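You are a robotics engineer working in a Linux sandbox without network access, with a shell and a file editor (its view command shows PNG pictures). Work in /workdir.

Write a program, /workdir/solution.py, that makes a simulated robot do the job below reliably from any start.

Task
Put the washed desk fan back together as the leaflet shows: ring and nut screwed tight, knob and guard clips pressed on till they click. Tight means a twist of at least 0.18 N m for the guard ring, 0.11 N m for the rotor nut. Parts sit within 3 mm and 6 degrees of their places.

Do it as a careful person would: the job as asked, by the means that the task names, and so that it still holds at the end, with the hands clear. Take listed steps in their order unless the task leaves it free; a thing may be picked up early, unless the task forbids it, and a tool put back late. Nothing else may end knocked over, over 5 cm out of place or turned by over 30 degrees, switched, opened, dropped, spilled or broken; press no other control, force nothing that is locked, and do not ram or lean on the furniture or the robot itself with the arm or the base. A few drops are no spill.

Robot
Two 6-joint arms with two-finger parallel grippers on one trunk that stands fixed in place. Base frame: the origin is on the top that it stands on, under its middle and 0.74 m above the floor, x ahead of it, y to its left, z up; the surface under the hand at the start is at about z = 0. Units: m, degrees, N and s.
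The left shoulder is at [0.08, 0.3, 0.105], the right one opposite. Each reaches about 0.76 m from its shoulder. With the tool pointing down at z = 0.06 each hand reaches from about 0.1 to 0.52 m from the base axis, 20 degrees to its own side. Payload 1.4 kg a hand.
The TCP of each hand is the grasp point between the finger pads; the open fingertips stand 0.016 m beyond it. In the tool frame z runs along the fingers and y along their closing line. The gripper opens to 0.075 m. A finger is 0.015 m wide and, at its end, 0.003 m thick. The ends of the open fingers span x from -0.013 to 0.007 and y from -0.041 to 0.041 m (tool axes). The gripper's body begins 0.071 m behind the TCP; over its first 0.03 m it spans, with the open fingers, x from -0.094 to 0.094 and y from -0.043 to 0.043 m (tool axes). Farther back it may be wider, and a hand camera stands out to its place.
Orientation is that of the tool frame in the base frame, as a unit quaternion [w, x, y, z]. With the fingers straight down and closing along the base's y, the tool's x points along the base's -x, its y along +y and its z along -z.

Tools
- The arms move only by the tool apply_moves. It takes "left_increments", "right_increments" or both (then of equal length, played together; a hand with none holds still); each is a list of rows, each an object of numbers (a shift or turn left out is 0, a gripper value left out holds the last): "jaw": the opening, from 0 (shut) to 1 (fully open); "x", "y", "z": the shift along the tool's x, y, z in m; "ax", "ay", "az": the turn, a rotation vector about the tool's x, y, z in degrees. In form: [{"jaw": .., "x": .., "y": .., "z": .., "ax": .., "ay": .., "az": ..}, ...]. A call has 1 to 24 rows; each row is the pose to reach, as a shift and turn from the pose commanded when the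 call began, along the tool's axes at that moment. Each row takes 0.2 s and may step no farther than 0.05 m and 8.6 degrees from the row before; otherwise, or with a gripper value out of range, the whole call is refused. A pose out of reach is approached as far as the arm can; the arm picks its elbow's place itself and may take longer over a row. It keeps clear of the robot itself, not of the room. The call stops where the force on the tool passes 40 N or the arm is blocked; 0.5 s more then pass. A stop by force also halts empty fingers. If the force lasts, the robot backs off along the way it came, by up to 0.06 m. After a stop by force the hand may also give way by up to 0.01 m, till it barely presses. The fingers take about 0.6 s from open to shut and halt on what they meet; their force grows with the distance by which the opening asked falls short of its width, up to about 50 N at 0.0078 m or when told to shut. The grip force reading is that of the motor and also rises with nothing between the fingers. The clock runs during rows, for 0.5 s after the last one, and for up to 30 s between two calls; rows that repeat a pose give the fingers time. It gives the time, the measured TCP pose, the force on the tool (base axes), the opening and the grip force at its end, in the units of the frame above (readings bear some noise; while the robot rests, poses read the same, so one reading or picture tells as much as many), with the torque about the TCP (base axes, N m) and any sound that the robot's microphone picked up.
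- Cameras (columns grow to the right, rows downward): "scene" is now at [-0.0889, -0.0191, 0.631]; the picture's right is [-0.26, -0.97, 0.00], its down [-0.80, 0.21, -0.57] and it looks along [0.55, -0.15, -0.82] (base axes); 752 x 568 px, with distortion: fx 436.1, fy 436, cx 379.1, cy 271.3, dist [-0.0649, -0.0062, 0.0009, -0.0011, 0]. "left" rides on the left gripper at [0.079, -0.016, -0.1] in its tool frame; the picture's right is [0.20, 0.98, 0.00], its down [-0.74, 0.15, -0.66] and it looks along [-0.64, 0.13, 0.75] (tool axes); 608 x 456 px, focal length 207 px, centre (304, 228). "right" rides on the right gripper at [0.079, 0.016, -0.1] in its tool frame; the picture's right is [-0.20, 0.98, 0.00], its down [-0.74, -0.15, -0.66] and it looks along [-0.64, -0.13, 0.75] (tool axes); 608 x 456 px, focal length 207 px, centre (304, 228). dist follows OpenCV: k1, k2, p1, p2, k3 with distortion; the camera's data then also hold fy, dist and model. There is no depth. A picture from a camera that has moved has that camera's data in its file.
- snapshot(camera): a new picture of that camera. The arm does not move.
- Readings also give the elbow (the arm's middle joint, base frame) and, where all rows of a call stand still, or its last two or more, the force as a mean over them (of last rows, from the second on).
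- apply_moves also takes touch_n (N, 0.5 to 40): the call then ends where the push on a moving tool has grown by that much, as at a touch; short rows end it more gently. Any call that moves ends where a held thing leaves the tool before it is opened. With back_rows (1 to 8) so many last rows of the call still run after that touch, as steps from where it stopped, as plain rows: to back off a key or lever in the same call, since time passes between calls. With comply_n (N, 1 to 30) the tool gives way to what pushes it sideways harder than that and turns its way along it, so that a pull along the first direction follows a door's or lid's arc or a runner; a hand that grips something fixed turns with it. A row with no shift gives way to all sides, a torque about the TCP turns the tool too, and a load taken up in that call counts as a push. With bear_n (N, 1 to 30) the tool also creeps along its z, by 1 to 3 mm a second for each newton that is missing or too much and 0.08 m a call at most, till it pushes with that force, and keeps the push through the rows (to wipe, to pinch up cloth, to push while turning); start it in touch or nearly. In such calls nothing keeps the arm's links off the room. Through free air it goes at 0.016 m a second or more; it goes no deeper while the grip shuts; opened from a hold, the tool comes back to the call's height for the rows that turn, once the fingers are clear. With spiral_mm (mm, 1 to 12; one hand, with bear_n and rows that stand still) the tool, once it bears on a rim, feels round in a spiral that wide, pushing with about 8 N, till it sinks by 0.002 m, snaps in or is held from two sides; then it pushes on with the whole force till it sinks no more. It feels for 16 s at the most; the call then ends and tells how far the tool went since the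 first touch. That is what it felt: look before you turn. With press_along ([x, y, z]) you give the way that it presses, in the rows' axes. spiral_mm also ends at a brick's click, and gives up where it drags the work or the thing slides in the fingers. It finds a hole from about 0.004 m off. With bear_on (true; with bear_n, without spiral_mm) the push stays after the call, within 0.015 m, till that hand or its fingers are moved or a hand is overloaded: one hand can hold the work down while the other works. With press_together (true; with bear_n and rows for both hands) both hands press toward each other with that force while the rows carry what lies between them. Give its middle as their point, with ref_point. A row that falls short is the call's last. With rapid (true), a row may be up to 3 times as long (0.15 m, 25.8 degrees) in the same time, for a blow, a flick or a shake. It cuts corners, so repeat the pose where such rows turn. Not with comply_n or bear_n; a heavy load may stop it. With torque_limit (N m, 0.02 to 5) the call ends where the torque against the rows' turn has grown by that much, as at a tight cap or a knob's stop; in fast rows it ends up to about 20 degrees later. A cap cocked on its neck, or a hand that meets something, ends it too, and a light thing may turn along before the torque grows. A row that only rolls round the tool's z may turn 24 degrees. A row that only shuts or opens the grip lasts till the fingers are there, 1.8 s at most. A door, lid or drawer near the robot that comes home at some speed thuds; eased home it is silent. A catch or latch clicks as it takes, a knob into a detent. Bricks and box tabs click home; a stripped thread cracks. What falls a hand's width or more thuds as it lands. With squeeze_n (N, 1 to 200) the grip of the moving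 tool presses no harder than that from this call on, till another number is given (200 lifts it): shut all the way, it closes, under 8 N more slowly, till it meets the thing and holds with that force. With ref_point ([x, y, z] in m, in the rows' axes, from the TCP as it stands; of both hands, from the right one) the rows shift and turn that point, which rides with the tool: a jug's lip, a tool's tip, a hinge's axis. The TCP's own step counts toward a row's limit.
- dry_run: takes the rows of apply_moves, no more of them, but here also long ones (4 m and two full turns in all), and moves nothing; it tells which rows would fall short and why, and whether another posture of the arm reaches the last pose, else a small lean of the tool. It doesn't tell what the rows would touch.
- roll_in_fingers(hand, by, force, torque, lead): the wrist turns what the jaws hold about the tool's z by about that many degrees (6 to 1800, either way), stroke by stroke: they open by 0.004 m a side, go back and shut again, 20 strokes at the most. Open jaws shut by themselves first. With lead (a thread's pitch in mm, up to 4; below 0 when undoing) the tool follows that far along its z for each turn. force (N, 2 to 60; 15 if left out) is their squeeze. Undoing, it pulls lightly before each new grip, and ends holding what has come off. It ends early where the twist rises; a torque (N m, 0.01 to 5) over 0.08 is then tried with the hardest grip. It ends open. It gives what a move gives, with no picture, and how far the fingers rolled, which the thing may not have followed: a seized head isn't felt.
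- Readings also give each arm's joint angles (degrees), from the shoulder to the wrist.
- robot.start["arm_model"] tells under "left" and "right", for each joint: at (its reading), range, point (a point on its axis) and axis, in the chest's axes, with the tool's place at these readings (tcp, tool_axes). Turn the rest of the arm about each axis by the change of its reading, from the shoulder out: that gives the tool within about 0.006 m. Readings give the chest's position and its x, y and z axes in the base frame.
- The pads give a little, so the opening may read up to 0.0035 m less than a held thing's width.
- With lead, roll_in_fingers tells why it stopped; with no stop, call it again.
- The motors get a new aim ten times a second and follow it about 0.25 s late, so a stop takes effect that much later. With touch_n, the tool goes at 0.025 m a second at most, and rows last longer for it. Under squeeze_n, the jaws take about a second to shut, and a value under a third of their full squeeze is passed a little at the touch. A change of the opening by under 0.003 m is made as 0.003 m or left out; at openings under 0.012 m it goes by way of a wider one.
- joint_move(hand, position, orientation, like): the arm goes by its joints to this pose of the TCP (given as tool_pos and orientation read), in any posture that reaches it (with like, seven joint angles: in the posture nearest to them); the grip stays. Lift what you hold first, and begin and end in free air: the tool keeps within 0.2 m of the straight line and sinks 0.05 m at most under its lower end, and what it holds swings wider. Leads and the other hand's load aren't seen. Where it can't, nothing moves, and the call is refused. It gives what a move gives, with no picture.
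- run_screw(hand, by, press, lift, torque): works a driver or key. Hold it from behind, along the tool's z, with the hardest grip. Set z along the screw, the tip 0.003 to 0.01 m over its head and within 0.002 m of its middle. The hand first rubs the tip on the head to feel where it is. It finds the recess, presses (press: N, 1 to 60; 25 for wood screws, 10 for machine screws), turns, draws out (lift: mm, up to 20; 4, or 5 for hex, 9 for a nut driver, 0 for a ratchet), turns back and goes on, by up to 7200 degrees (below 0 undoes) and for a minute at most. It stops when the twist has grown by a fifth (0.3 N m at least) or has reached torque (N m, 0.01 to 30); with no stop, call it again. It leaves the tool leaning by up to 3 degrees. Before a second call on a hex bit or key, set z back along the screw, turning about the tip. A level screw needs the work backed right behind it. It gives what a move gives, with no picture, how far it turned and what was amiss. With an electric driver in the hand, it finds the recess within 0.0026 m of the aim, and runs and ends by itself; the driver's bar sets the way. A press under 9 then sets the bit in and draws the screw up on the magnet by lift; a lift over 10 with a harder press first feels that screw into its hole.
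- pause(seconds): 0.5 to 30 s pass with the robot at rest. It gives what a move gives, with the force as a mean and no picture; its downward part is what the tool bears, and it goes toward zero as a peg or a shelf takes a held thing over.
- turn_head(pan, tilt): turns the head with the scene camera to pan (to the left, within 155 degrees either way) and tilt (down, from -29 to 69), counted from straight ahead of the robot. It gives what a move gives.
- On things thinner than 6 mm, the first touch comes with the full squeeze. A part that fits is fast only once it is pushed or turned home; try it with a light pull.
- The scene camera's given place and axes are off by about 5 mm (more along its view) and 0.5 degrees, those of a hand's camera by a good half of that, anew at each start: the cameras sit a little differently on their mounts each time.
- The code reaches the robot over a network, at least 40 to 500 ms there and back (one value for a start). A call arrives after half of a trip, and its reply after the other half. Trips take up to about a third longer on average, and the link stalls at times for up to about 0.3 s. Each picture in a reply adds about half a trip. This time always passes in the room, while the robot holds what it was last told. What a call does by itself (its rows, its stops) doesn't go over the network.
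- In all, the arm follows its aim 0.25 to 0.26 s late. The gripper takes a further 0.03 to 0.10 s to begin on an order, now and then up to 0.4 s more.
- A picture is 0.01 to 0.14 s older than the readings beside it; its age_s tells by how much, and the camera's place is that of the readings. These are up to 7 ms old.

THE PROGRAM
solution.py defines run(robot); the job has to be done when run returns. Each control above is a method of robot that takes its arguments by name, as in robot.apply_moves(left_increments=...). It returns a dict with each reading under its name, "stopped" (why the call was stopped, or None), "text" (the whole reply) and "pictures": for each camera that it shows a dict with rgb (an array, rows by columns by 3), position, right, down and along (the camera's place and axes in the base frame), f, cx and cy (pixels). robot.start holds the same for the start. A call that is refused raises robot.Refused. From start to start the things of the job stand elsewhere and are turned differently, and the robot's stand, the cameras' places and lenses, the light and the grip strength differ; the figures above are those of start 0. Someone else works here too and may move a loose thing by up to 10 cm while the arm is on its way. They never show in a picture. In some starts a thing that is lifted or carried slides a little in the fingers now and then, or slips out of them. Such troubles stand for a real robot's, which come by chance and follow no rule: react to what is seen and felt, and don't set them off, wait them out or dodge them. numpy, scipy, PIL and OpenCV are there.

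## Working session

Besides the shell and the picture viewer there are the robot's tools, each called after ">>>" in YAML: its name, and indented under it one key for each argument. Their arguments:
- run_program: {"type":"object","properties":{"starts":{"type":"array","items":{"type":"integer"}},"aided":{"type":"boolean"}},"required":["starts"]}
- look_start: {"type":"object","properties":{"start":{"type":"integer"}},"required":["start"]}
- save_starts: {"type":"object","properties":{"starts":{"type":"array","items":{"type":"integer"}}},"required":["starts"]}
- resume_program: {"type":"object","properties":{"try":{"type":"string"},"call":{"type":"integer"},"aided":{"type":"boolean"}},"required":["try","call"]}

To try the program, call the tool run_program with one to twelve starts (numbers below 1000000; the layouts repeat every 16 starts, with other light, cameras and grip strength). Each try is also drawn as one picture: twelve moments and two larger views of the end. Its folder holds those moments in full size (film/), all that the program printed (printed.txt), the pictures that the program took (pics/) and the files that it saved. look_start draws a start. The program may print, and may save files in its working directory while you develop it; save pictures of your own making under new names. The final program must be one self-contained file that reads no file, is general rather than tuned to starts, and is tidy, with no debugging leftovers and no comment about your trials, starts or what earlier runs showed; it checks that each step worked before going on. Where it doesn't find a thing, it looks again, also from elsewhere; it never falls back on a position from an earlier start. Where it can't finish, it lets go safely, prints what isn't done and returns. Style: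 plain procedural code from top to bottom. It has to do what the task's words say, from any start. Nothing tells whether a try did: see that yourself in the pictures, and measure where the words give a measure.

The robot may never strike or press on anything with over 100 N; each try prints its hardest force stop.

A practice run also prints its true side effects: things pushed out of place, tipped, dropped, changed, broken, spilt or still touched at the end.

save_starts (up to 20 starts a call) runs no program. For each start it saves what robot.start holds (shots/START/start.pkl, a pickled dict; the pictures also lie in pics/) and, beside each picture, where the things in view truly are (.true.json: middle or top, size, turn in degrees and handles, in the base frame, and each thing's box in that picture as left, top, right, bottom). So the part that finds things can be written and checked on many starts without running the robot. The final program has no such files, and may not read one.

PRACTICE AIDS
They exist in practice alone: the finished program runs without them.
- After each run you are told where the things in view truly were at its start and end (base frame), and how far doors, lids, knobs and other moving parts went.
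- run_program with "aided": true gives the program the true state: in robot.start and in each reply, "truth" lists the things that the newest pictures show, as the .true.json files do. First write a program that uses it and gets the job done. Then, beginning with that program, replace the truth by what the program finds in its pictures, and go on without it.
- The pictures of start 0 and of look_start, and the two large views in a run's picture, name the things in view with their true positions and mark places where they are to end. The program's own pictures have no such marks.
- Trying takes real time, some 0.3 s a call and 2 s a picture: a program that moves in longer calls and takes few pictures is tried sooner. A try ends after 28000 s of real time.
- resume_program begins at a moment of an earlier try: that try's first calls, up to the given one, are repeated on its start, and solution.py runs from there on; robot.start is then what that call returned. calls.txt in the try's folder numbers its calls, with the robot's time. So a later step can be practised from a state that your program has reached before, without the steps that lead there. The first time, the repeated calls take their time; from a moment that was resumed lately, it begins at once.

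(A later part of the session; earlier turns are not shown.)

>>> run_program:
  starts: [256,257,258,259,260,261,262,263]

```text
start 256: the program ran to its end; ended at 1455 s after 783 calls; force stops 0; side effects: none; picture: runs/054_start256/film.png
truly, at the start (base frame, m): desk fan body middle [0.319, -0.182, 0.084], turned 177.0 degrees; rear guard middle [0.379, 0.214, 0.036], turned -5.0 degrees; fan rotor middle [0.254, -0.429, 0.02], turned -55.0 degrees; front guard middle [0.397, -0.582, 0.029], turned -90.0 degrees; speed knob middle [0.16, 0.234, 0.008], turned -177.0 degrees; guard ring middle [0.454, -0.006, 0.011], turned 166.0 degrees; rotor nut middle [0.217, 0.205, 0.015], turned 7.0 degrees; guard clip middle [0.19, -0.029, 0.013], turned -86.0 degrees; guard clip middle [0.263, -0.015, 0.013], turned 134.0 degrees; guard clip middle [0.434, -0.431, 0.013], turned 179.0 degrees; guard clip middle [0.284, -0.596, 0.013], turned 58.0 degrees; daisy t-shirt middle [0.282, 0.437, 0.044], its own corners (two of the hem, then the upper outer ends) [[0.29, 0.343, 0.003], [0.264, 0.447, 0.002], [0.411, 0.356, 0.012], [0.223, 0.368, 0.001]], the middle of its top edge [0.314, 0.547, 0.005], 12% lying open; right fan tray middle [0.335, -0.515, 0.006], turned -90.0 degrees; left fan tray middle [0.335, 0.125, 0.006], turned -90.0 degrees
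truly, at the end (base frame, m): desk fan body middle [0.304, -0.161, 0.084], turned 140.0 degrees; rear guard middle [0.283, -0.187, 0.136], turned -40.0 degrees; fan rotor middle [0.283, -0.187, 0.141], turned 47.0 degrees; front guard middle [0.284, -0.187, 0.177], turned -40.0 degrees; speed knob middle [0.354, -0.101, 0.03], turned 127.0 degrees; guard ring middle [0.282, -0.187, 0.115], turned 135.0 degrees; rotor nut middle [0.282, -0.187, 0.166], turned -71.0 degrees; guard clip middle [0.182, -0.197, 0.165], turned -137.0 degrees; guard clip middle [0.384, -0.178, 0.165], turned 97.0 degrees; guard clip middle [0.274, -0.087, 0.165], turned -70.0 degrees; guard clip middle [0.292, -0.288, 0.165], turned 175.0 degrees; daisy t-shirt middle [0.282, 0.437, 0.044], its own corners (two of the hem, then the upper outer ends) [[0.29, 0.343, 0.003], [0.264, 0.447, 0.002], [0.411, 0.356, 0.012], [0.223, 0.368, 0.001]], the middle of its top edge [0.314, 0.547, 0.005], 12% lying open; right fan tray middle [0.335, -0.515, 0.006], turned -90.0 degrees; left fan tray middle [0.335, 0.125, 0.006], turned -90.0 degrees
The fan is put together.

start 257: the program ran to its end; ended at 1420 s after 728 calls; force stops 0; side effects: none; picture: runs/054_start257/film.png
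truly, at the start (base frame, m): desk fan body middle [0.367, -0.091, 0.084], turned -105.0 degrees; rear guard middle [0.453, 0.274, 0.037], turned 89.0 degrees; fan rotor middle [0.254, -0.329, 0.02], turned -55.0 degrees; front guard middle [0.397, -0.482, 0.029], turned -90.0 degrees; speed knob middle [0.264, 0.343, 0.013], turned -144.0 degrees; guard ring middle [0.391, 0.104, 0.011], turned -122.0 degrees; rotor nut middle [0.243, 0.212, 0.015], turned 129.0 degrees; guard clip middle [0.197, 0.124, 0.013], turned 125.0 degrees; guard clip middle [0.235, 0.146, 0.013], turned 52.0 degrees; guard clip middle [0.27, -0.569, 0.013], turned 18.0 degrees; guard clip middle [0.211, -0.498, 0.013], turned 91.0 degrees; left fan tray middle [0.335, 0.225, 0.006], turned -90.0 degrees; right fan tray middle [0.335, -0.415, 0.006], turned -90.0 degrees; daisy t-shirt middle [0.282, 0.537, 0.044], its own corners (two of the hem, then the upper outer ends) [[0.29, 0.443, 0.003], [0.264, 0.547, 0.002], [0.411, 0.456, 0.012], [0.223, 0.468, 0.001]], the middle of its top edge [0.314, 0.647, 0.005], 12% lying open; desk fan leaflet middle [0.597, -0.095, 0.133], turned -90.0 degrees
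truly, at the end (base frame, m): desk fan body middle [0.232, -0.025, 0.084], turned -96.0 degrees; rear guard middle [0.266, -0.028, 0.136], turned 83.0 degrees; fan rotor middle [0.266, -0.028, 0.141], turned -10.0 degrees; front guard middle [0.266, -0.028, 0.177], turned -7.0 degrees; speed knob middle [0.154, -0.016, 0.03], turned 106.0 degrees; guard ring middle [0.266, -0.028, 0.115], turned -154.0 degrees; rotor nut middle [0.266, -0.028, 0.166], turned 66.0 degrees; guard clip middle [0.345, 0.035, 0.165], turned 161.0 degrees; guard clip middle [0.203, 0.051, 0.165], turned 74.0 degrees; guard clip middle [0.329, -0.107, 0.165], turned -178.0 degrees; guard clip middle [0.187, -0.091, 0.165], turned 158.0 degrees; daisy t-shirt middle [0.282, 0.537, 0.044], its own corners (two of the hem, then the upper outer ends) [[0.29, 0.443, 0.003], [0.264, 0.547, 0.002], [0.411, 0.456, 0.012], [0.223, 0.468, 0.001]], the middle of its top edge [0.314, 0.647, 0.005], 12% lying open; right fan tray middle [0.335, -0.415, 0.006], turned -90.0 degrees; left fan tray middle [0.335, 0.225, 0.006], turned -90.0 degrees
The fan is put together.

start 258: the program ran to its end; ended at 1431 s after 714 calls; force stops 0; side effects: none; picture: runs/054_start258/film.png
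truly, at the start (base frame, m): desk fan body middle [0.399, -0.131, 0.084], turned 100.0 degrees; rear guard middle [0.457, 0.259, 0.036], turned -164.0 degrees; fan rotor middle [0.304, -0.379, 0.02], turned -55.0 degrees; front guard middle [0.447, -0.532, 0.029], turned -90.0 degrees; speed knob middle [0.492, 0.132, 0.013], turned 99.0 degrees; guard ring middle [0.462, 0.061, 0.011], turned -84.0 degrees; rotor nut middle [0.279, 0.17, 0.015], turned 98.0 degrees; guard clip middle [0.223, 0.213, 0.013], turned -129.0 degrees; guard clip middle [0.33, 0.235, 0.013], turned -33.0 degrees; guard clip middle [0.259, -0.545, 0.013], turned -134.0 degrees; guard clip middle [0.26, -0.6, 0.013], turned 126.0 degrees; left fan tray middle [0.36, 0.16, 0.006], turned -84.0 degrees; right fan tray middle [0.385, -0.465, 0.006], turned -90.0 degrees; daisy t-shirt middle [0.332, 0.487, 0.044], its own corners (two of the hem, then the upper outer ends) [[0.34, 0.393, 0.003], [0.314, 0.497, 0.002], [0.461, 0.406, 0.012], [0.273, 0.418, 0.001]], the middle of its top edge [0.364, 0.597, 0.005], 12% lying open; desk fan leaflet middle [0.647, -0.145, 0.133], turned -90.0 degrees
truly, at the end (base frame, m): desk fan body middle [0.282, -0.092, 0.084], turned 99.0 degrees; rear guard middle [0.249, -0.098, 0.136], turned 98.0 degrees; fan rotor middle [0.249, -0.098, 0.141], turned 7.0 degrees; front guard middle [0.25, -0.098, 0.177], turned 8.0 degrees; speed knob middle [0.359, -0.08, 0.03], turned 96.0 degrees; guard ring middle [0.249, -0.098, 0.115], turned -130.0 degrees; rotor nut middle [0.249, -0.098, 0.166], turned 69.0 degrees; guard clip middle [0.168, -0.038, 0.165], turned -98.0 degrees; guard clip middle [0.309, -0.017, 0.165], turned -67.0 degrees; guard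 clip middle [0.189, -0.179, 0.165], turned -21.0 degrees; guard clip middle [0.33, -0.158, 0.165], turned 158.0 degrees; daisy t-shirt middle [0.332, 0.487, 0.044], its own corners (two of the hem, then the upper outer ends) [[0.34, 0.393, 0.003], [0.314, 0.497, 0.002], [0.461, 0.406, 0.012], [0.273, 0.418, 0.001]], the middle of its top edge [0.364, 0.597, 0.005], 12% lying open; right fan tray middle [0.385, -0.465, 0.006], turned -90.0 degrees; left fan tray middle [0.361, 0.16, 0.006], turned -84.0 degrees
The fan is put together.

start 259: the program ran to its end; ended at 1574 s after 773 calls; force stops 0; side effects: none; picture: runs/054_start259/film.png
truly, at the start (base frame, m): desk fan body middle [0.422, -0.052, 0.084], turned -90.0 degrees; rear guard middle [0.376, 0.378, 0.036], turned -179.0 degrees; fan rotor middle [0.304, -0.279, 0.02], turned -55.0 degrees; front guard middle [0.447, -0.432, 0.029], turned -90.0 degrees; speed knob middle [0.245, 0.217, 0.013], turned -8.0 degrees; guard ring middle [0.475, 0.165, 0.011], turned -90.0 degrees; rotor nut middle [0.407, 0.185, 0.015], turned -52.0 degrees; guard clip middle [0.202, 0.264, 0.007], turned 85.0 degrees; guard clip middle [0.329, 0.165, 0.013], turned 155.0 degrees; guard clip middle [0.464, -0.311, 0.013], turned 121.0 degrees; guard clip middle [0.327, -0.431, 0.013], turned -129.0 degrees; left fan tray middle [0.385, 0.275, 0.006], turned -90.0 degrees; right fan tray middle [0.385, -0.365, 0.006], turned -90.0 degrees; daisy t-shirt middle [0.332, 0.587, 0.044], its own corners (two of the hem, then the upper outer ends) [[0.34, 0.493, 0.003], [0.314, 0.597, 0.002], [0.461, 0.506, 0.012], [0.273, 0.518, 0.001]], the middle of its top edge [0.364, 0.697, 0.005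], 12% lying open; desk fan leaflet middle [0.647, -0.045, 0.133], turned -90.0 degrees
truly, at the end (base frame, m): desk fan body middle [0.237, -0.006, 0.084], turned -97.0 degrees; rear guard middle [0.271, -0.01, 0.136], turned 173.0 degrees; fan rotor middle [0.271, -0.01, 0.141], turned -10.0 degrees; front guard middle [0.271, -0.011, 0.177], turned -7.0 degrees; speed knob middle [0.16, 0.004, 0.03], turned -87.0 degrees; guard ring middle [0.271, -0.01, 0.115], turned -132.0 degrees; rotor nut middle [0.271, -0.01, 0.166], turned -89.0 degrees; guard clip middle [0.209, 0.07, 0.165], turned 61.0 degrees; guard clip middle [0.191, -0.072, 0.165], turned 176.0 degrees; guard clip middle [0.351, 0.052, 0.165], turned 169.0 degrees; guard clip middle [0.333, -0.089, 0.165], turned -1.0 degrees; daisy t-shirt middle [0.332, 0.587, 0.044], its own corners (two of the hem, then the upper outer ends) [[0.34, 0.493, 0.003], [0.314, 0.597, 0.002], [0.461, 0.506, 0.012], [0.273, 0.518, 0.001]], the middle of its top edge [0.364, 0.697, 0.005], 12% lying open; right fan tray middle [0.385, -0.365, 0.006], turned -90.0 degrees; left fan tray middle [0.385, 0.275, 0.006], turned -90.0 degrees
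The fan is put together.

start 260: the program ran to its end; ended at 1483 s after 755 calls; force stops 0; side effects: none; picture: runs/054_start260/film.png
truly, at the start (base frame, m): desk fan body middle [0.391, 0.175, 0.084], turned 87.0 degrees; rear guard middle [0.42, 0.571, 0.036], turned 18.0 degrees; fan rotor middle [0.304, -0.079, 0.02], turned -55.0 degrees; front guard middle [0.447, -0.232, 0.029], turned -90.0 degrees; speed knob middle [0.27, 0.328, 0.013], turned 0.0 degrees; guard ring middle [0.451, 0.375, 0.011], turned -16.0 degrees; rotor nut middle [0.344, 0.414, 0.015], turned -117.0 degrees; guard clip middle [0.245, 0.544, 0.013], turned -123.0 degrees; guard clip middle [0.304, 0.321, 0.013], turned 86.0 degrees; guard clip middle [0.211, -0.231, 0.008], turned -179.0 degrees; guard clip middle [0.517, -0.113, 0.013], turned 96.0 degrees; right fan tray middle [0.385, -0.165, 0.006], turned -90.0 degrees; left fan tray middle [0.385, 0.475, 0.006], turned -90.0 degrees; desk fan leaflet middle [0.647, 0.155, 0.133], turned -90.0 degrees
truly, at the end (base frame, m): desk fan body middle [0.289, 0.137, 0.084], turned 87.0 degrees; rear guard middle [0.255, 0.138, 0.136], turned -3.0 degrees; fan rotor middle [0.255, 0.138, 0.141], turned -6.0 degrees; front guard middle [0.255, 0.137, 0.177], turned -3.0 degrees; speed knob middle [0.367, 0.133, 0.03], turned -16.0 degrees; guard ring middle [0.255, 0.138, 0.115], turned -94.0 degrees; rotor nut middle [0.255, 0.138, 0.166], turned 172.0 degrees; guard clip middle [0.187, 0.213, 0.165], turned 132.0 degrees; guard clip middle [0.323, 0.063, 0.165], turned 136.0 degrees; guard clip middle [0.18, 0.07, 0.165], turned -96.0 degrees; guard clip middle [0.33, 0.205, 0.165],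 turned -106.0 degrees; left fan tray middle [0.385, 0.475, 0.006], turned -90.0 degrees; right fan tray middle [0.385, -0.165, 0.006], turned -90.0 degrees; daisy t-shirt middle [0.332, 0.787, 0.044], its own corners (two of the hem, then the upper outer ends) [[0.34, 0.693, 0.003], [0.314, 0.797, 0.002], [0.461, 0.706, 0.012], [0.273, 0.718, 0.001]], the middle of its top edge [0.364, 0.897, 0.005], 12% lying open
The fan is put together.

start 261: the program ran to its end; ended at 1469 s after 766 calls; force stops 0; side effects: none; picture: runs/054_start261/film.png
truly, at the start (base frame, m): desk fan body middle [0.412, 0.202, 0.084], turned -83.0 degrees; rear guard middle [0.443, 0.537, 0.036], turned -90.0 degrees; fan rotor middle [0.304, -0.079, 0.02], turned -55.0 degrees; front guard middle [0.447, -0.232, 0.029], turned -90.0 degrees; speed knob middle [0.268, 0.444, 0.013], turned -163.0 degrees; guard ring middle [0.477, 0.337, 0.011], turned -118.0 degrees; rotor nut middle [0.415, 0.358, 0.015], turned -86.0 degrees; guard clip middle [0.368, 0.385, 0.013], turned 19.0 degrees; guard clip middle [0.306, 0.355, 0.013], turned 169.0 degrees; guard clip middle [0.458, -0.09, 0.013], turned -23.0 degrees; guard clip middle [0.245, -0.217, 0.013], turned 23.0 degrees; right fan tray middle [0.385, -0.165, 0.006], turned -90.0 degrees; left fan tray middle [0.385, 0.475, 0.006], turned -90.0 degrees; desk fan leaflet middle [0.647, 0.155, 0.133], turned -90.0 degrees
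truly, at the end (base frame, m): desk fan body middle [0.235, 0.135, 0.084], turned -83.0 degrees; rear guard middle [0.269, 0.139, 0.136], turned -174.0 degrees; fan rotor middle [0.269, 0.139, 0.141], turned 3.0 degrees; front guard middle [0.269, 0.139, 0.177], turned 6.0 degrees; speed knob middle [0.157, 0.126, 0.03], turned 66.0 degrees; guard ring middle [0.269, 0.139, 0.115], turned -95.0 degrees; rotor nut middle [0.269, 0.139, 0.166], turned -126.0 degrees; guard clip middle [0.348, 0.075, 0.165], turned -30.0 degrees; guard clip middle [0.19, 0.202, 0.165], turned 105.0 degrees; guard clip middle [0.332, 0.217, 0.165], turned 66.0 degrees; guard clip middle [0.206, 0.06, 0.165], turned 101.0 degrees; left fan tray middle [0.385, 0.475, 0.006], turned -90.0 degrees; right fan tray middle [0.385, -0.165, 0.006], turned -90.0 degrees; daisy t-shirt middle [0.332, 0.787, 0.044], its own corners (two of the hem, then the upper outer ends) [[0.34, 0.693, 0.003], [0.314, 0.797, 0.002], [0.461, 0.706, 0.012], [0.273, 0.718, 0.001]], the middle of its top edge [0.364, 0.897, 0.005], 12% lying open
Setback: the clip has been moved.
The fan is put together.

start 262: the program ran to its end; ended at 1904 s after 851 calls; force stops 0; side effects: none; picture: runs/054_start262/film.png
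truly, at the start (base frame, m): desk fan body middle [0.42, -0.087, 0.084], turned 90.0 degrees; rear guard middle [0.398, 0.289, 0.036], turned -91.0 degrees; fan rotor middle [0.304, -0.379, 0.02], turned -55.0 degrees; front guard middle [0.447, -0.532, 0.029], turned -90.0 degrees; speed knob middle [0.447, 0.155, 0.013], turned 129.0 degrees; guard ring middle [0.433, 0.078, 0.011], turned 33.0 degrees; rotor nut middle [0.512, 0.136, 0.015], turned -95.0 degrees; guard clip middle [0.332, 0.166, 0.013], turned -81.0 degrees; guard clip middle [0.253, 0.218, 0.013], turned 56.0 degrees; guard clip middle [0.238, -0.608, 0.013], turned -178.0 degrees; guard clip middle [0.279, -0.548, 0.013], turned 7.0 degrees; left fan tray middle [0.385, 0.175, 0.006], turned -90.0 degrees; right fan tray middle [0.385, -0.465, 0.006], turned -90.0 degrees; daisy t-shirt middle [0.332, 0.487, 0.044], its own corners (two of the hem, then the upper outer ends) [[0.34, 0.393, 0.003], [0.314, 0.497, 0.002], [0.461, 0.406, 0.012], [0.273, 0.418, 0.001]], the middle of its top edge [0.364, 0.597, 0.005], 12% lying open; desk fan leaflet middle [0.648, -0.164, 0.133], turned -90.0 degrees
truly, at the end (base frame, m): desk fan body middle [0.283, -0.079, 0.084], turned 88.0 degrees; rear guard middle [0.249, -0.078, 0.136], turned 178.0 degrees; fan rotor middle [0.249, -0.078, 0.141], turned -5.0 degrees; front guard middle [0.249, -0.078, 0.177], turned -2.0 degrees; speed knob middle [0.361, -0.082, 0.03], turned 148.0 degrees; guard ring middle [0.249, -0.078, 0.115], turned -6.0 degrees; rotor nut middle [0.249, -0.078, 0.166], turned -143.0 degrees; guard clip middle [0.175, -0.147, 0.165], turned -108.0 degrees; guard clip middle [0.181, -0.004, 0.165], turned -19.0 degrees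; guard clip middle [0.318, -0.153, 0.165], turned -134.0 degrees; guard clip middle [0.324, -0.01, 0.165], turned 100.0 degrees; daisy t-shirt middle [0.332, 0.487, 0.044], its own corners (two of the hem, then the upper outer ends) [[0.34, 0.393, 0.003], [0.314, 0.497, 0.002], [0.461, 0.406, 0.012], [0.273, 0.418, 0.001]], the middle of its top edge [0.364, 0.597, 0.005], 12% lying open; right fan tray middle [0.385, -0.465, 0.006], turned -90.0 degrees; left fan tray middle [0.385, 0.175, 0.006], turned -90.0 degrees
Setback: the knob has been moved.
Setback: the clip does not click.
The fan is put together.

start 263: the program ran to its end; ended at 1652 s after 862 calls; force stops 0; side effects: none; picture: runs/054_start263/film.png
truly, at the start (base frame, m): desk fan body middle [0.41, 0.186, 0.084], turned -88.0 degrees; rear guard middle [0.449, 0.523, 0.036], turned -6.0 degrees; fan rotor middle [0.304, -0.079, 0.02], turned -55.0 degrees; front guard middle [0.447, -0.232, 0.029], turned -90.0 degrees; speed knob middle [0.253, 0.551, 0.013], turned 30.0 degrees; guard ring middle [0.475, 0.365, 0.011], turned -90.0 degrees; rotor nut middle [0.41, 0.386, 0.015], turned 18.0 degrees; guard clip middle [0.321, 0.453, 0.013], turned -171.0 degrees; guard clip middle [0.388, 0.297, 0.008], turned 40.0 degrees; guard clip middle [0.243, -0.316, 0.013], turned 16.0 degrees; guard clip middle [0.482, -0.12, 0.013], turned 16.0 degrees; right fan tray middle [0.385, -0.165, 0.006], turned -90.0 degrees; left fan tray middle [0.385, 0.475, 0.006], turned -90.0 degrees; desk fan leaflet middle [0.647, 0.155, 0.133], turned -90.0 degrees
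truly, at the end (base frame, m): desk fan body middle [0.236, 0.137, 0.084], turned -89.0 degrees; rear guard middle [0.27, 0.137, 0.136], turned -89.0 degrees; fan rotor middle [0.27, 0.138, 0.141], turned 0.0 degrees; front guard middle [0.271, 0.138, 0.177], turned 1.0 degrees; speed knob middle [0.158, 0.136, 0.03], turned -54.0 degrees; guard ring middle [0.27, 0.138, 0.115], turned -138.0 degrees; rotor nut middle [0.27, 0.138, 0.166], turned -53.0 degrees; guard clip middle [0.197, 0.208, 0.165], turned 115.0 degrees; guard clip middle [0.343, 0.067, 0.165], turned -93.0 degrees; guard clip middle [0.2, 0.065, 0.165], turned -95.0 degrees; guard clip middle [0.34, 0.21, 0.165], turned 159.0 degrees; left fan tray middle [0.385, 0.475, 0.006], turned -90.0 degrees; right fan tray middle [0.385, -0.165, 0.006], turned -90.0 degrees; daisy t-shirt middle [0.332, 0.787, 0.044], its own corners (two of the hem, then the upper outer ends) [[0.34, 0.693, 0.003], [0.314, 0.797, 0.002], [0.461, 0.706, 0.012], [0.273, 0.718, 0.001]], the middle of its top edge [0.364, 0.897, 0.005], 12% lying open
Setback: the body met something.
Setback: the nut is not where it was seen.
The fan is put together.
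```

View /workdir/runs/054_start263/film.png

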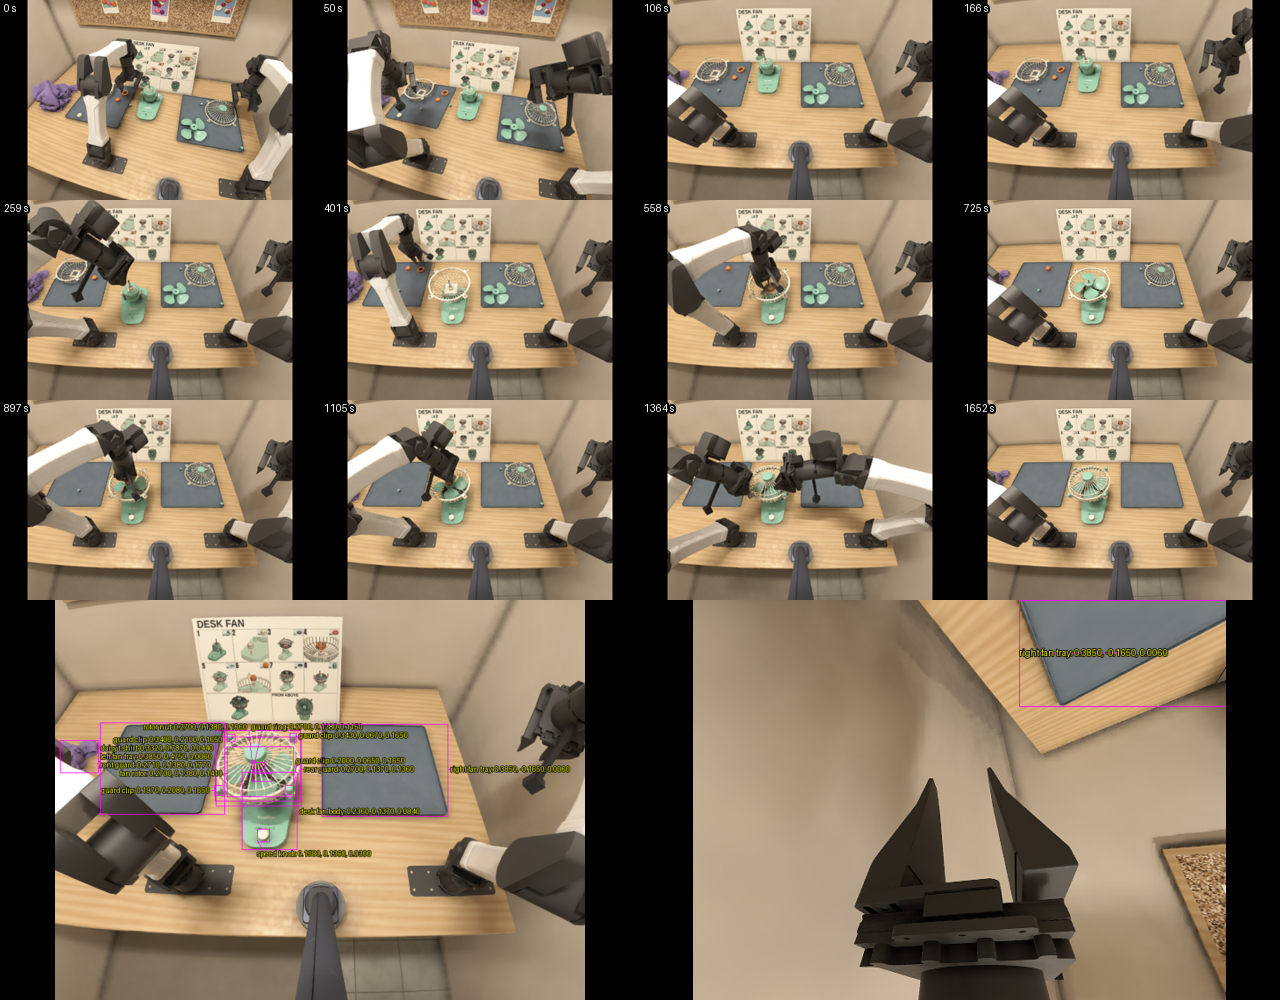

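```bash
cd /workdir && cat src/i_assembly.py src/j_main.py
```

```text
# ---------------------------------------------------------------- assembly

SEATS = {    # above the table: where the part ends, where it rests when just put on, the tops of what it passes over
    'knob': (22, 22, [32]), 'rear guard': (105, 105, [168, 121, 108.7]), 'ring': (109, 115, [168, 121]),
    'rotor': (126, 126, [168]), 'nut': (156, 164, [167.3]), 'front guard': (153, 153, [167]), 'clip': (157, 157, [167])}
SNAPS = ('knob', 'clip')
PITCHES = {'ring': 3 * MM, 'nut': 1.25 * MM}
TIGHT = 0.5      # the twist that is read when a thread is surely tight: up to half of it is the joints' friction
BEARING = 14.    # the push on the fan while a thread is tightened
TAPS = np.array([(-0.6, 0), (-2, 0), (1, 0), (-0.6, 1.6), (-0.6, -1.6), (-3.2, 0), (2.2, 0), (-0.6, 3), (-0.6, -3)]) * MM


def work_spot(fan):
    """A pose of the body on bare wood, clear of the loose parts and within easy reach of both hands."""
    posts = posts_of(others_of(fan))[1:]
    outline, best = at_height(base_outline(0)[::4], 0), (math.inf, fan['pose'])
    spots = [upright((x, y, 0), yaw_of(fan['pose']) + turn * DEG)
             for x in np.arange(0.22, 0.33, 0.01) for y in np.arange(-0.2, 0.2, 0.01) for turn in range(-90, 91, 10)]
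    for spot in [fan['pose']] + spots:
        base = apply(spot, outline)
        beside = (np.linalg.norm(base[:, None, :2] - posts[:, :2], axis=2) - posts[:, 2]).min(initial=1.)
        under = (np.linalg.norm(spot[:2, 3] - posts[:, :2], axis=1) - posts[:, 2]).min(initial=1.)
        near, far = sorted(reach(hand, spot[:3, 3]) for hand in HANDS)
        cost = (far + 4 * max(0., 0.255 - near) + 0.8 * max(0., 0.26 - spot[0, 3])
                + 20 * max(0., 0.014 - depth_in('wood', base).min()) + 5 * max(0., 0.035 - beside) + 1.5 * max(0., 0.16 - under)
                + 5 * max(0., 0.1 - np.linalg.norm(base[:, :2], axis=1).min())
                + 0.025 * abs(wrap(yaw_of(spot) - yaw_of(fan['pose']))) + 0.02 * (spot is not fan['pose']))
        best = min(best, (cost, spot), key=lambda pair: pair[0])
    return best[1]


def place_body(kind):
    """Carries the body by its collar, just above the table, to where both hands reach all of the fan."""
    fan = part(kind)
    need(fan is not None, 'the body is not found')
    hand = examine(fan)
    fan['pose'] = upright(fan['pose'][:3, 3] * [1, 1, 0], yaw_of(fan['pose']))
    spot = work_spot(fan)
    if spot is fan['pose']:
        return
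    merit, grip, _ = choose(hand, fan, [spot], 0.035)
    need(merit > 0, 'the body is out of reach')
    take(hand, fan, grip)
    weight = np.array([0, 0, 8., 0, 0, 0])
    for goal, stride in ((raised(tool_now(hand), 0.032), 0.008), (raised(spot @ grip, 0.032), 0.012), (raised(spot @ grip, -0.002), 0.005)):
        corners = line(hand, goal)
        need(corners is not None, 'no way for the body')
        path = paced(hand, corners, stride)
        shares = np.minimum(1, np.linspace(3, 0, len(path))) if stride == 0.005 else np.ones(len(path))
        need(drive(hand, path, [share * weight for share in shares]), 'the body met something')
        carried(hand)
    let_go(hand)
    fan['pose'] = upright(fan['pose'][:3, 3] * [1, 1, 0], yaw_of(fan['pose']))
    examine(fan)


def seats_for(kind):
    """The free places for this kind of part, in the body's frame."""
    height = SEATS[kind][0] * MM
    turn = upright((0, 0, 0), sum(yaw_of(t['seat']) for t in FITTED if t['kind'] == 'rear guard'))
    if kind == 'clip':
        seats = [turn @ pose((*pin * MM, height)) for pin in PINS]
        return [s for s in seats if all(norm(s[:3, 3] - t['seat'][:3, 3]) > 0.02 for t in FITTED)]
    return [pose((*KNOB_PIN * MM, height))] if kind == 'knob' else [turn @ pose(UP * height)]


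def at_level(place, height):
    return raised(place, height - place[2, 3])


def measure(hand, eyes):
    """The held part's pose in the body's frame. The second camera tells how far the part is from the first one.
    Where the part is not seen as it was held, the search widens."""
    fan, item, guesses = part('body'), carried(hand), []
    views = find_fan([look(eye) for eye in eyes])
    fan['doubt'] = np.array([MM, MM, MM, 0.2 * DEG, 0.2 * DEG, 0.4 * DEG])
    for k, wide in enumerate((0., 1., 2., 2., 3., 3.)):
        guess, beside = held(hand, 2 * MM, 1 * MM, 1.5 * DEG), dict(fan)
        if k:
            guess['pose'] = search(views, held(hand, 2 * MM * wide, 1.3 * MM * wide, 3 * DEG * wide), others_of(item), k)['pose']
        fit(views, [guess, beside], others_of(item, fan), spans=(2.2, 1.5, 1, 0.7), sways=[RIGID, STEADY])
        moved = norm(gap(item['pose'], guess['pose']) / ([MM] * 3 + [2 * DEG] * 3))
        guesses.append((guess['fits'] + guess['last'] - 0.025 * moved, -k, guess, beside))
        if max(guesses)[0] > (1.1 if item['shape']['folds'] else 1.45):
            break
    _, _, guess, beside = max(guesses)
    note_grip(hand, guess)
    fan['pose'] = beside['pose']
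    return inv(fan['pose']) @ item['pose']


def tool_for(hand, place):
    """The tool's pose that has the held part at this place in the body's frame; a round part keeps its turn."""
    item, goal = carried(hand), part('body')['pose'] @ place
    step = gap(item['pose'], goal)
    if not item['shape']['folds']:
        step[3:] = np.cross(item['pose'][:3, 2], goal[:3, 2])
    return nudged(item['pose'], step) @ inv(item['grip'])


def line_up(hand, eyes, place, across):
    """Brings the held part, by sight, to where a dip of 5 mm takes it to this place in the body's frame."""
    item = ARM[hand]['load']
    turn = (0.6 if 'guard' in item['kind'] else 1.5) * DEG
    for count in range(5):
        now, origin = measure(hand, eyes), item['grip'][:3, 3]
        above = now[2, 3] - place[2, 3]
        miss = (part('body')['pose'] @ now)[:3, 3] + above * dip_way(hand, origin)[0] - (part('body')['pose'] @ place)[:3, 3]
        tool = tool_for(hand, place)
        askew = norm(gap(tool_now(hand), tool)[3:])
        if 1.5 * MM < above < 8 * MM and norm(miss[:2]) < across * (1 + 0.3 * count) and askew < turn + 1.2 * DEG:
            break
        if above > 0.012 or norm(miss[:2]) > 0.008:
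            need(glide(hand, raised(tool, 0.007)), f"cannot bring the {item['kind']} over its place")
        settle(hand, tool, origin, 0.6 * across, 2 * MM, turn, hover=0.005, tries=4)


def downward(hand, point, force):
    """The force and the torque at the TCP for a push down on this point. High up and off the fan's axis it slants
    inward, so that it passes through the base and does not tip the fan."""
    way = 12.5 * point[2] * (part('body')['pose'][:3, 3] - point) * [1, 1, 0] - UP
    return force * np.concatenate([way, np.cross(point - tool_now(hand)[:3, 3], way)])


def press(hand, point, first, last):
    """Pushes down on what the fingers hold, with a force that goes from the first value to the last."""
    return drive(hand, [ARM[hand]['q']] * 3, [downward(hand, point, force) for force in ((first + last) / 2, last, last)])


def level_on(kind):
    """The height under which a part has got onto its pin, shaft or collar."""
    return (SEATS[kind][2][-1] - (4.5 if kind in SNAPS else 2)) * MM


def insert(hand, seat):
    """Takes the held part over its place and down, with the other hand's camera watching from the side."""
    item, fan = carried(hand), part('body')
    kind = item['kind']
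    rest, gates = SEATS[kind][1] * MM, np.array(SEATS[kind][2]) * MM
    over = fan['pose'] @ at_level(seat, gates[0] + 0.016)
    need(travel(hand, motor_angles(hand, over @ inv(item['grip']))), f'no way over the place of the {kind}')
    carried(hand)
    radius = min(GRIPS[kind][2] / 2, 14) if kind != 'front guard' else 101
    sights = apply(fan['pose'] @ at_level(seat, gates[-1]), np.vstack([dots(radius, 0, 4), dots(radius, 18, 6)]))
    eyes = [hand, other_hand(hand) if watch(other_hand(hand), sights) else 'scene']
    for gate in gates[:-1]:
        line_up(hand, eyes, at_level(seat, gate), 2.5 * MM if gate == gates[0] else 1 * MM)
    for tap in TAPS:
        aside = rot(UP * (heading_of(tool_now(hand)) - yaw_of(fan['pose'])))[:, :2] @ (tap * (kind != 'rear guard' or 0.4))
        line_up(hand, eyes, pose(aside) @ at_level(seat, gates[-1]), 0.8 * MM)
        hover = ARM[hand]['q']
        above = carried(hand)['pose'][2, 3] - fan['pose'][2, 3] - gates[-1]
        dip(hand, item['grip'][:3, 3], above + (0.005 if kind in SNAPS else 0.008))
        now = measure(hand, eyes)
        promising = now[2, 3] < gates[-1] - 2 * MM or norm((now - seat)[:2, 3]) < 2 * MM
        if promising and (now[2, 3] > level_on(kind) or kind == 'nut'):
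            for forces in ((3, 8), (8, 13), (13, 4)) if kind in SNAPS else ((3, 8),):
                press(hand, middle_of(item), *forces)
            now = measure(hand, eyes)
        if now[2, 3] < level_on(kind) or clicked():
            break
        drive(hand, paced(hand, [ARM[hand]['q'], hover], 0.005))
    else:
        need(False, f'the {kind} does not go on')
    if now[2, 3] > rest + 2.5 * MM and kind not in SNAPS:
        glide(hand, tool_for(hand, at_level(seat, rest - 0.002)), 0.006, learn=False)
    return eyes


def clicked():
    return any(sound in NOW['heard'] for sound in ('snap', 'click'))


def holds_fast(hand):
    """Tries with a light pull whether the part in the fingers is fast."""
    q, start = ARM[hand]['q'], tool_now(hand)
    pulled = glide(hand, raised(start, 0.006), 0.004, learn=False)
    risen = tool_now(hand)[2, 3] - start[2, 3]
    drive(hand, [q] * 3)
    return pulled and risen < 0.002 and holds(hand, ARM[hand]['load'])


def press_home(hand, again):
    """Presses harder and harder till the part clicks. A click can go unheard, so a part that is pressed again, with
    a fresh grip, may also prove itself by a pull."""
    force = 3
    while force < 34 and not clicked() and press(hand, middle_of(carried(hand)), force, force + 3):
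        force += 3
    press(hand, middle_of(carried(hand)), force if clicked() else 0, 0)
    need(clicked() or again and holds_fast(hand), f"the {carried(hand)['kind']} does not click")


def is_on(item):
    """Whether a part has got onto its pin, shaft or collar."""
    if item is not NOW['stray']:
        return False
    now = inv(part('body')['pose']) @ item['pose']
    return now[2, 3] < level_on(item['kind']) and norm((now - item['seat'])[:2, 3]) < 0.008


def sits(views, item):
    """Tells whether a part is seen level on its seat, and notes how it is turned."""
    fan, seen = part('body'), dict(item, doubt=np.array([0.7 * MM, 0.7 * MM, 2.5 * MM, 1.5 * DEG, 1.5 * DEG, 2 * DEG]))
    views = find_fan(views)
    seen['pose'] = fan['pose'] @ item['seat']
    fit(views, [seen], others_of(item), sways=[RIGID] * len(views))
    now = inv(fan['pose']) @ seen['pose']
    if (seen['fits'] < 0.25 or seen['lugs'] < 0.4 and 'guard' in item['kind']
            or abs((now - item['seat'])[2, 3]) > 3 * MM or lean_of(now) > 4 * DEG):
        return False
    item['seat'] = upright(item['seat'][:3, 3], yaw_of(now if item['kind'] in ('rear guard', 'rotor') else item['seat']))
    return True


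def widest_stroke(hand, item):
    """The merit of the best stroke with which this hand can turn the part, its angle, its first heading and the tool's tilt."""
    place = part('body')['pose'] @ item['seat']
    room, strokes = room_at(hand, item, place), [(-9., 0., 0., 0.)]
    for tilt in np.radians(range(8, 41, 4)):
        count = 0
        for heading in bearing(hand, place[:3, 3]) + np.radians(range(-65, 66, 5)):
            easy = ease(hand, item, pose(place[:3, 3]) @ grip_on(item['kind'], heading, tilt), 0.045, room, BEARING) > 0.3
            count = count + 1 if easy else 0
            if count > 4:
                strokes.append(((count - 1) * 5 * DEG - 2 * tilt, (count - 1) * 5 * DEG, heading, tilt))
    return max(strokes)


def swing(hand, tools, **options):
    """Takes the tool through these poses, which lie close together."""
    corners = [ARM[hand]['q']]
    for tool in tools:
        corners.append(motor_angles(hand, tool, corners[-1]))
        need(margin(hand, corners[-1]) > 0, 'the turn is out of reach')
    return drive(hand, paced(hand, corners, 0.03), **options)


def twist(hand):
    """The torque against a clockwise turn, with the joints' friction in it."""
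    return NOW['reply'][hand + '_wrist_torque'][2]


def tighten(hand, tools):
    """Creeps through these poses till the twist stays high enough. It bears down, so that the fan does not turn along."""
    point, last, tight = apply(tool_now(hand), PINCH), 0., False
    press(hand, point, 0, BEARING)
    for tool in tools:
        q = motor_angles(hand, tool, ARM[hand]['q'])
        if tight or margin(hand, q) < 0 or not drive(hand, [q] * 2, [downward(hand, point, BEARING)] * 2):
            break
        now = twist(hand)
        last, tight = now, now > TIGHT and last > 0.7 * TIGHT
    press(hand, point, BEARING, 0)
    return tight


def screw(kind):
    """Screws a part down clockwise, stroke by stroke: briskly at first, and slowly where the seat is near."""
    fan, item = part('body'), next(t for t in FITTED if t['kind'] == kind)
    seat, rest = np.array(SEATS[kind][:2]) * MM
    whole = 2 * math.pi * math.ceil((rest - seat) / PITCHES[kind] - 0.5)
    need(all([park(hand) for hand in HANDS]), 'an arm is in the way')
    (_, stroke, first, tilt), hand = max((widest_stroke(hand, item), hand) for hand in HANDS)
    need(stroke > 0, f'no room to turn the {kind}')

    def grip(heading, turned):
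        height = rest - (rest - seat) * min(1., turned / whole) + MM
        return pose(apply(fan['pose'], UP * height)) @ grip_on(kind, heading, tilt)

    def arc(start, end, rate, step=8 * DEG):
        headings = np.linspace(start, end, 2 + int(abs(end - start) / step))[1:]
        return [grip(h, item['turned'] + rate * (start - h)) for h in headings]

    set_jaw(hand, opening_for(item))
    need(travel(hand, motor_angles(hand, raised(grip(first - stroke / 2, item['turned']), 0.045))), f'no way to the {kind}')
    find_fan([look(hand)])
    need(glide(hand, raised(grip(first - stroke / 2, item['turned']), 0.002)), f'no way down to the {kind}')
    tight, resisted = False, False
    while not tight and item['turned'] < 1.5 * whole + math.pi:
        to_go = whole - item['turned'] - 10 * DEG
        slowly = resisted or -120 * DEG < to_go < 6 * DEG
        span = min(stroke, 45 * DEG if slowly else to_go if to_go > 0 else math.pi)
        start, here = first - (stroke - span) / 2, first + wrap(heading_of(tool_now(hand)) - first)
        need(swing(hand, arc(here, start, 0), learn=True), f'the fingers caught on the {kind}')
        settle(hand, grip(start, item['turned']), PINCH, 1 * MM, 1 * MM, 2 * DEG, tries=2)
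        set_jaw(hand, 0.)
        need(holds(hand, item), f'missed the {kind}')
        before = heading_of(tool_now(hand))
        if slowly:
            tight, resisted = tighten(hand, arc(start, start - span, 1, 2.5 * DEG)), False
        else:
            resisted = not swing(hand, arc(start, start - span, 1), torque_limit=0.25) or twist(hand) > 0.3
            drive(hand, [ARM[hand]['q']] * 2)
        item['turned'] += wrap(before - heading_of(tool_now(hand)))
        set_jaw(hand, opening_for(item))
    rise(hand, 0.06)
    need(tight, f'the {kind} does not get tight')
    item['seat'] = at_level(item['seat'], seat)
    need(sits([look(hand)], item), f'the {kind} is not down on its seat')
    del item['turned']
    fan['shape'] = fan_shape()


def find_stray(item):
    """Tells whether a part that was on its way onto the fan now rests on or by its seat. Returns the views of that."""
    fan, (_, rest, gates) = part('body'), SEATS[item['kind']]
    place = apply(fan['pose'] @ item['seat'], UP * height_of(item))
    views, guesses = find_fan(close_views(place, 0.11, 0.35)[0], [STEADY] * 3), []
    for height in (rest, *gates[-2:]):
        guess = dict(item, pose=fan['pose'] @ at_level(item['seat'], height * MM), doubt=np.array([3 * MM] * 3 + [4 * DEG] * 3))
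        guess['frame'] = pose(middle_of(guess))
        fit(views, [search(views, guess, WORLD)], WORLD)
        guesses.append((guess['fits'] + guess['lugs'], -len(guesses), guess))
    item.update({key: max(guesses)[2][key] for key in ('pose', 'fits', 'lugs')})
    return views if item['fits'] > 0.45 or item['fits'] > 0.3 and item['lugs'] > 0.4 else None


def take_again(item, lift, force):
    """Takes hold of a part that rests by its seat, and lifts it clear unless it only has to be pressed. Returns the hand."""
    fan, kind, home = part('body'), item['kind'], item['home']
    WORLD.append(item)
    need(all([park(hand) for hand in HANDS]), 'an arm is in the way')
    plans = [(*choose(hand, item, [fan['pose'] @ item['seat']], lift, force), hand) for hand in HANDS]
    merit, grip, goal, hand = max(plans, key=lambda plan: plan[0])
    need(merit > 0, f'cannot get at the {kind}')
    take(hand, item, grip)
    item.update(seat=inv(fan['pose']) @ goal, home=home)
    if kind not in SNAPS or not is_on(item):
        need(rise(hand, fan['pose'][2, 3] + (SEATS[kind][2][0] + 16) * MM - item['pose'][2, 3]), f'cannot lift the {kind}')
    return hand


def put_on(hand):
    """Puts the held part on its seat, presses it till it clicks or looks whether it sits, and lets go."""
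    item = carried(hand)
    eyes = [] if is_on(item) else insert(hand, item['seat'])
    if item['kind'] in SNAPS:
        press_home(hand, again=not eyes)
    let_go(hand)
    need(item['kind'] in SNAPS or sits([look(eye) for eye in eyes], item), f"the {item['kind']} does not sit right")


def mount(kind):
    """Fetches a part and puts it on the fan. One that was left by its seat is taken from there."""
    fan, item = part('body'), NOW['stray']
    need(fan is not None, 'the fan is not found')
    fan['pose'] = upright(fan['pose'][:3, 3] * [1, 1, 0], yaw_of(fan['pose']))
    seat, rest, gates = SEATS[kind]
    lift, force = (gates[0] - seat + 20) * MM, 24 if kind in SNAPS else 8
    views = find_stray(item) if item else None
    if not views:
        NOW.update(stray=None, heard='')
        hand, goal = fetch(kind, [fan['pose'] @ s for s in seats_for(kind)], lift, force)
        item = NOW['stray'] = carried(hand)
        item['seat'] = at_level(inv(fan['pose']) @ goal, rest * MM)
        put_on(hand)
    elif not (is_on(item) and (clicked() or kind not in SNAPS) and sits(views, item)):
        put_on(take_again(item, lift, force))
    if kind in PITCHES:
        item['turned'] = 0.
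    WORLD[:], NOW['stray'] = others_of(item), None
    FITTED.append(item)
    fan['shape'] = fan_shape()


# ---------------------------------------------------------------- start-up

CALIBRATION = [    # bearing inward, radius, height, heading off the bearing, tilt
    (0, .28, .27, 0, 30), (0, .42, .26, 35, 35), (-10, .33, .32, 45, 50), (20, .45, .30, 0, 55),
    (20, .30, .25, -45, 35), (40, .42, .27, -40, 40), (40, .27, .31, -10, 45), (10, .25, .26, 25, 25)]


def swing_to(hand, q):
    drive(hand, paced(hand, [ARM[hand]['q'], q], 0.035), learn=True)


def calibrate_robot():
    """Shows each hand's camera the room from many postures, high above the parts."""
    for hand in HANDS:
        here = tool_now(hand)[:3, 3]
        side = bearing(hand, here)
        swing_to(hand, posture(hand, around(hand, side, min(reach(hand, here), 0.42), 0.25), side, 0.3))
    views = []
    for extra in (0, 7):
        for hand, inward in zip(HANDS, (-DEG, DEG)):
            for angle, radius, height, heading, tilt in CALIBRATION:
                place = around(hand, inward * (angle + extra), radius, height)
                swing_to(hand, posture(hand, place, inward * (angle + heading + extra), (tilt + extra) * DEG))
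                views.append(look(hand))
            swing_to(hand, parked(hand))
        for pan in (35, -35, 0):
            call('turn_head', pan=pan + extra, tilt=58)
            views.append(look('scene'))
        fitting = calibrate(views)
        if all(sum(n > 30 for v, n in zip(views, fitting) if v['name'] == hand) >= 6 for hand in HANDS):
            break
    return [v for v, n in zip(views, fitting) if n > 40]


def level_stand(views):
    """Sets the robot's frame level with the table, by the large parts that stand on it."""
    pairs = []
    for item in filter(None, map(part, ('body', 'rear guard', 'front guard'))):
        best = seeing(views, item)[:6]
        seen = thing(item['kind'], item['pose'], 6 * MM, 5 * MM, 1.5 * DEG, 4 * DEG)
        fit(best, [search(best[:3], seen)], sways=[(0.2 * MM, 0.03 * DEG)] * len(best))
        if seen['fits'] > 0.3:
            pairs.append((item, seen['pose']))
    if pairs:
        STAND['pose'] = pose((0, 0, 0), rot(np.cross(np.median([t[:3, 2] for _, t in pairs], 0), UP)))
        STAND['pose'][2, 3] = np.median([item['pose'][2, 3] - (STAND['pose'] @ t)[2, 3] for item, t in pairs])


def start_up():
    views = calibrate_robot()
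    find_parts([v for k, v in enumerate(views) if k % 2 or v['name'] == 'scene'], 0.6)
    level_stand(views)
    views.clear()
    survey()


# --------------------------------------------------------------------- job

STEPS = [(place_body, 'body'), (mount, 'knob'), (mount, 'rear guard'), (mount, 'ring'), (screw, 'ring'), (mount, 'rotor'),
         (mount, 'nut'), (screw, 'nut'), (mount, 'front guard')] + 4 * [(mount, 'clip')]


def empty_hands():
    """Puts down what a hand holds, and takes both hands out of the way."""
    for hand in HANDS:
        item = ARM[hand]['load']
        if item is not None and holds(hand, item) and not is_on(carried(hand)):
            rise(hand, 0.07)
            home = item['home'] @ inv(item['grip'])
            put_down(hand, [home] + spare_spots(hand, item, item['grip'], np.clip(tilt_of(home), -0.4, 0.65)))
            NOW['stray'] = None
        ARM[hand]['load'] = None
        drive(hand, [ARM[hand]['q']] * 2)
        set_jaw(hand, min(FULL_GAP, finger_gap(hand) + 0.014))
        if norm(parked(hand) - ARM[hand]['q']) > 4 * DEG:
            rise(hand, 0.05)
    return all([park(hand) for hand in 2 * HANDS][2:])


def attempt(step, *arguments):
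    """Does a step; after a setback it clears the hands, looks round and tries again."""
    for count in range(9):
        try:
            if count:
                empty_hands()
                survey()
            step(*arguments)
            NOW['mistaken'] = []
            return True
        except Exception as trouble:
            print(f'Setback: {trouble}.')
    return False


def run(robot):
    NOW.update(robot=robot, heard='', mistaken=[], stray=None)
    for hand in HANDS:
        set_up_arm(hand, robot.start)
    take_readings(robot.start)
    steps = list(STEPS)
    if attempt(start_up):
        while steps and attempt(*steps[0]):
            steps.pop(0)
    attempt(empty_hands)
    print('Not done: ' + ', '.join(f'{step.__name__} {kind}' for step, kind in steps) if steps else 'The fan is put together.')
```

```bash
cd /workdir && ls runs/054_start263 && cat runs/054_start263/printed.txt && head -c 1500 runs/054_start263/calls.txt; echo; grep -n -i -E "stop|block|force|thud|refus" runs/054_start263/calls.txt | head -30
```

```text
calls.txt
film
film.png
pics
printed.txt
solution.py
Setback: the body met something.
Setback: the nut is not where it was seen.
The fan is put together.
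1 2.4 s apply_moves
2 4.8 s apply_moves
3 6.9 s apply_moves
4 7.0 s snapshot
5 9.7 s apply_moves
6 9.8 s snapshot
7 12.1 s apply_moves
8 12.2 s snapshot
9 15.3 s apply_moves
10 15.4 s snapshot
11 18.9 s apply_moves
12 19.0 s snapshot
13 21.7 s apply_moves
14 21.8 s snapshot
15 24.5 s apply_moves
16 24.6 s snapshot
17 27.1 s apply_moves
18 27.2 s snapshot
19 30.9 s apply_moves
20 32.9 s apply_moves
21 33.0 s snapshot
22 35.7 s apply_moves
23 35.8 s snapshot
24 38.1 s apply_moves
25 38.2 s snapshot
26 41.3 s apply_moves
27 41.4 s snapshot
28 44.7 s apply_moves
29 44.8 s snapshot
30 47.5 s apply_moves
31 47.6 s snapshot
32 50.3 s apply_moves
33 50.4 s snapshot
34 52.9 s apply_moves
35 53.0 s snapshot
36 56.7 s apply_moves
37 58.1 s turn_head
38 58.2 s snapshot
39 60.2 s turn_head
40 60.3 s snapshot
41 61.9 s turn_head
42 62.0 s snapshot
43 88.3 s apply_moves
44 88.4 s snapshot
45 91.1 s apply_moves
46 91.2 s snapshot
47 94.0 s apply_moves
48 94.1 s snapshot
49 96.4 s apply_moves
50 99.5 s apply_moves
51 99.7 s snapshot
52 102.4 s apply_moves
53 102.5 s snapshot
54 104.7 s apply_moves
55 105.8 s turn_head
56 105.9 s snapshot
57 115.2 s apply_moves
58 115.3 s snapshot
59 119.9 s apply_moves
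60 120.0 s snapshot
61 123.2 s apply_moves
62 123.3 s snapshot
63 126.7 s apply_moves
64 129.6 s apply_moves
65 129.7 s snapshot
66 132.0 s apply_moves
67 133.2 s apply_moves
68 134.5 s apply_moves
69 136.2 s apply_moves
70 137.2 s apply_moves
71 138.4 s apply_moves
72 140.8 s apply_moves
73 14
```

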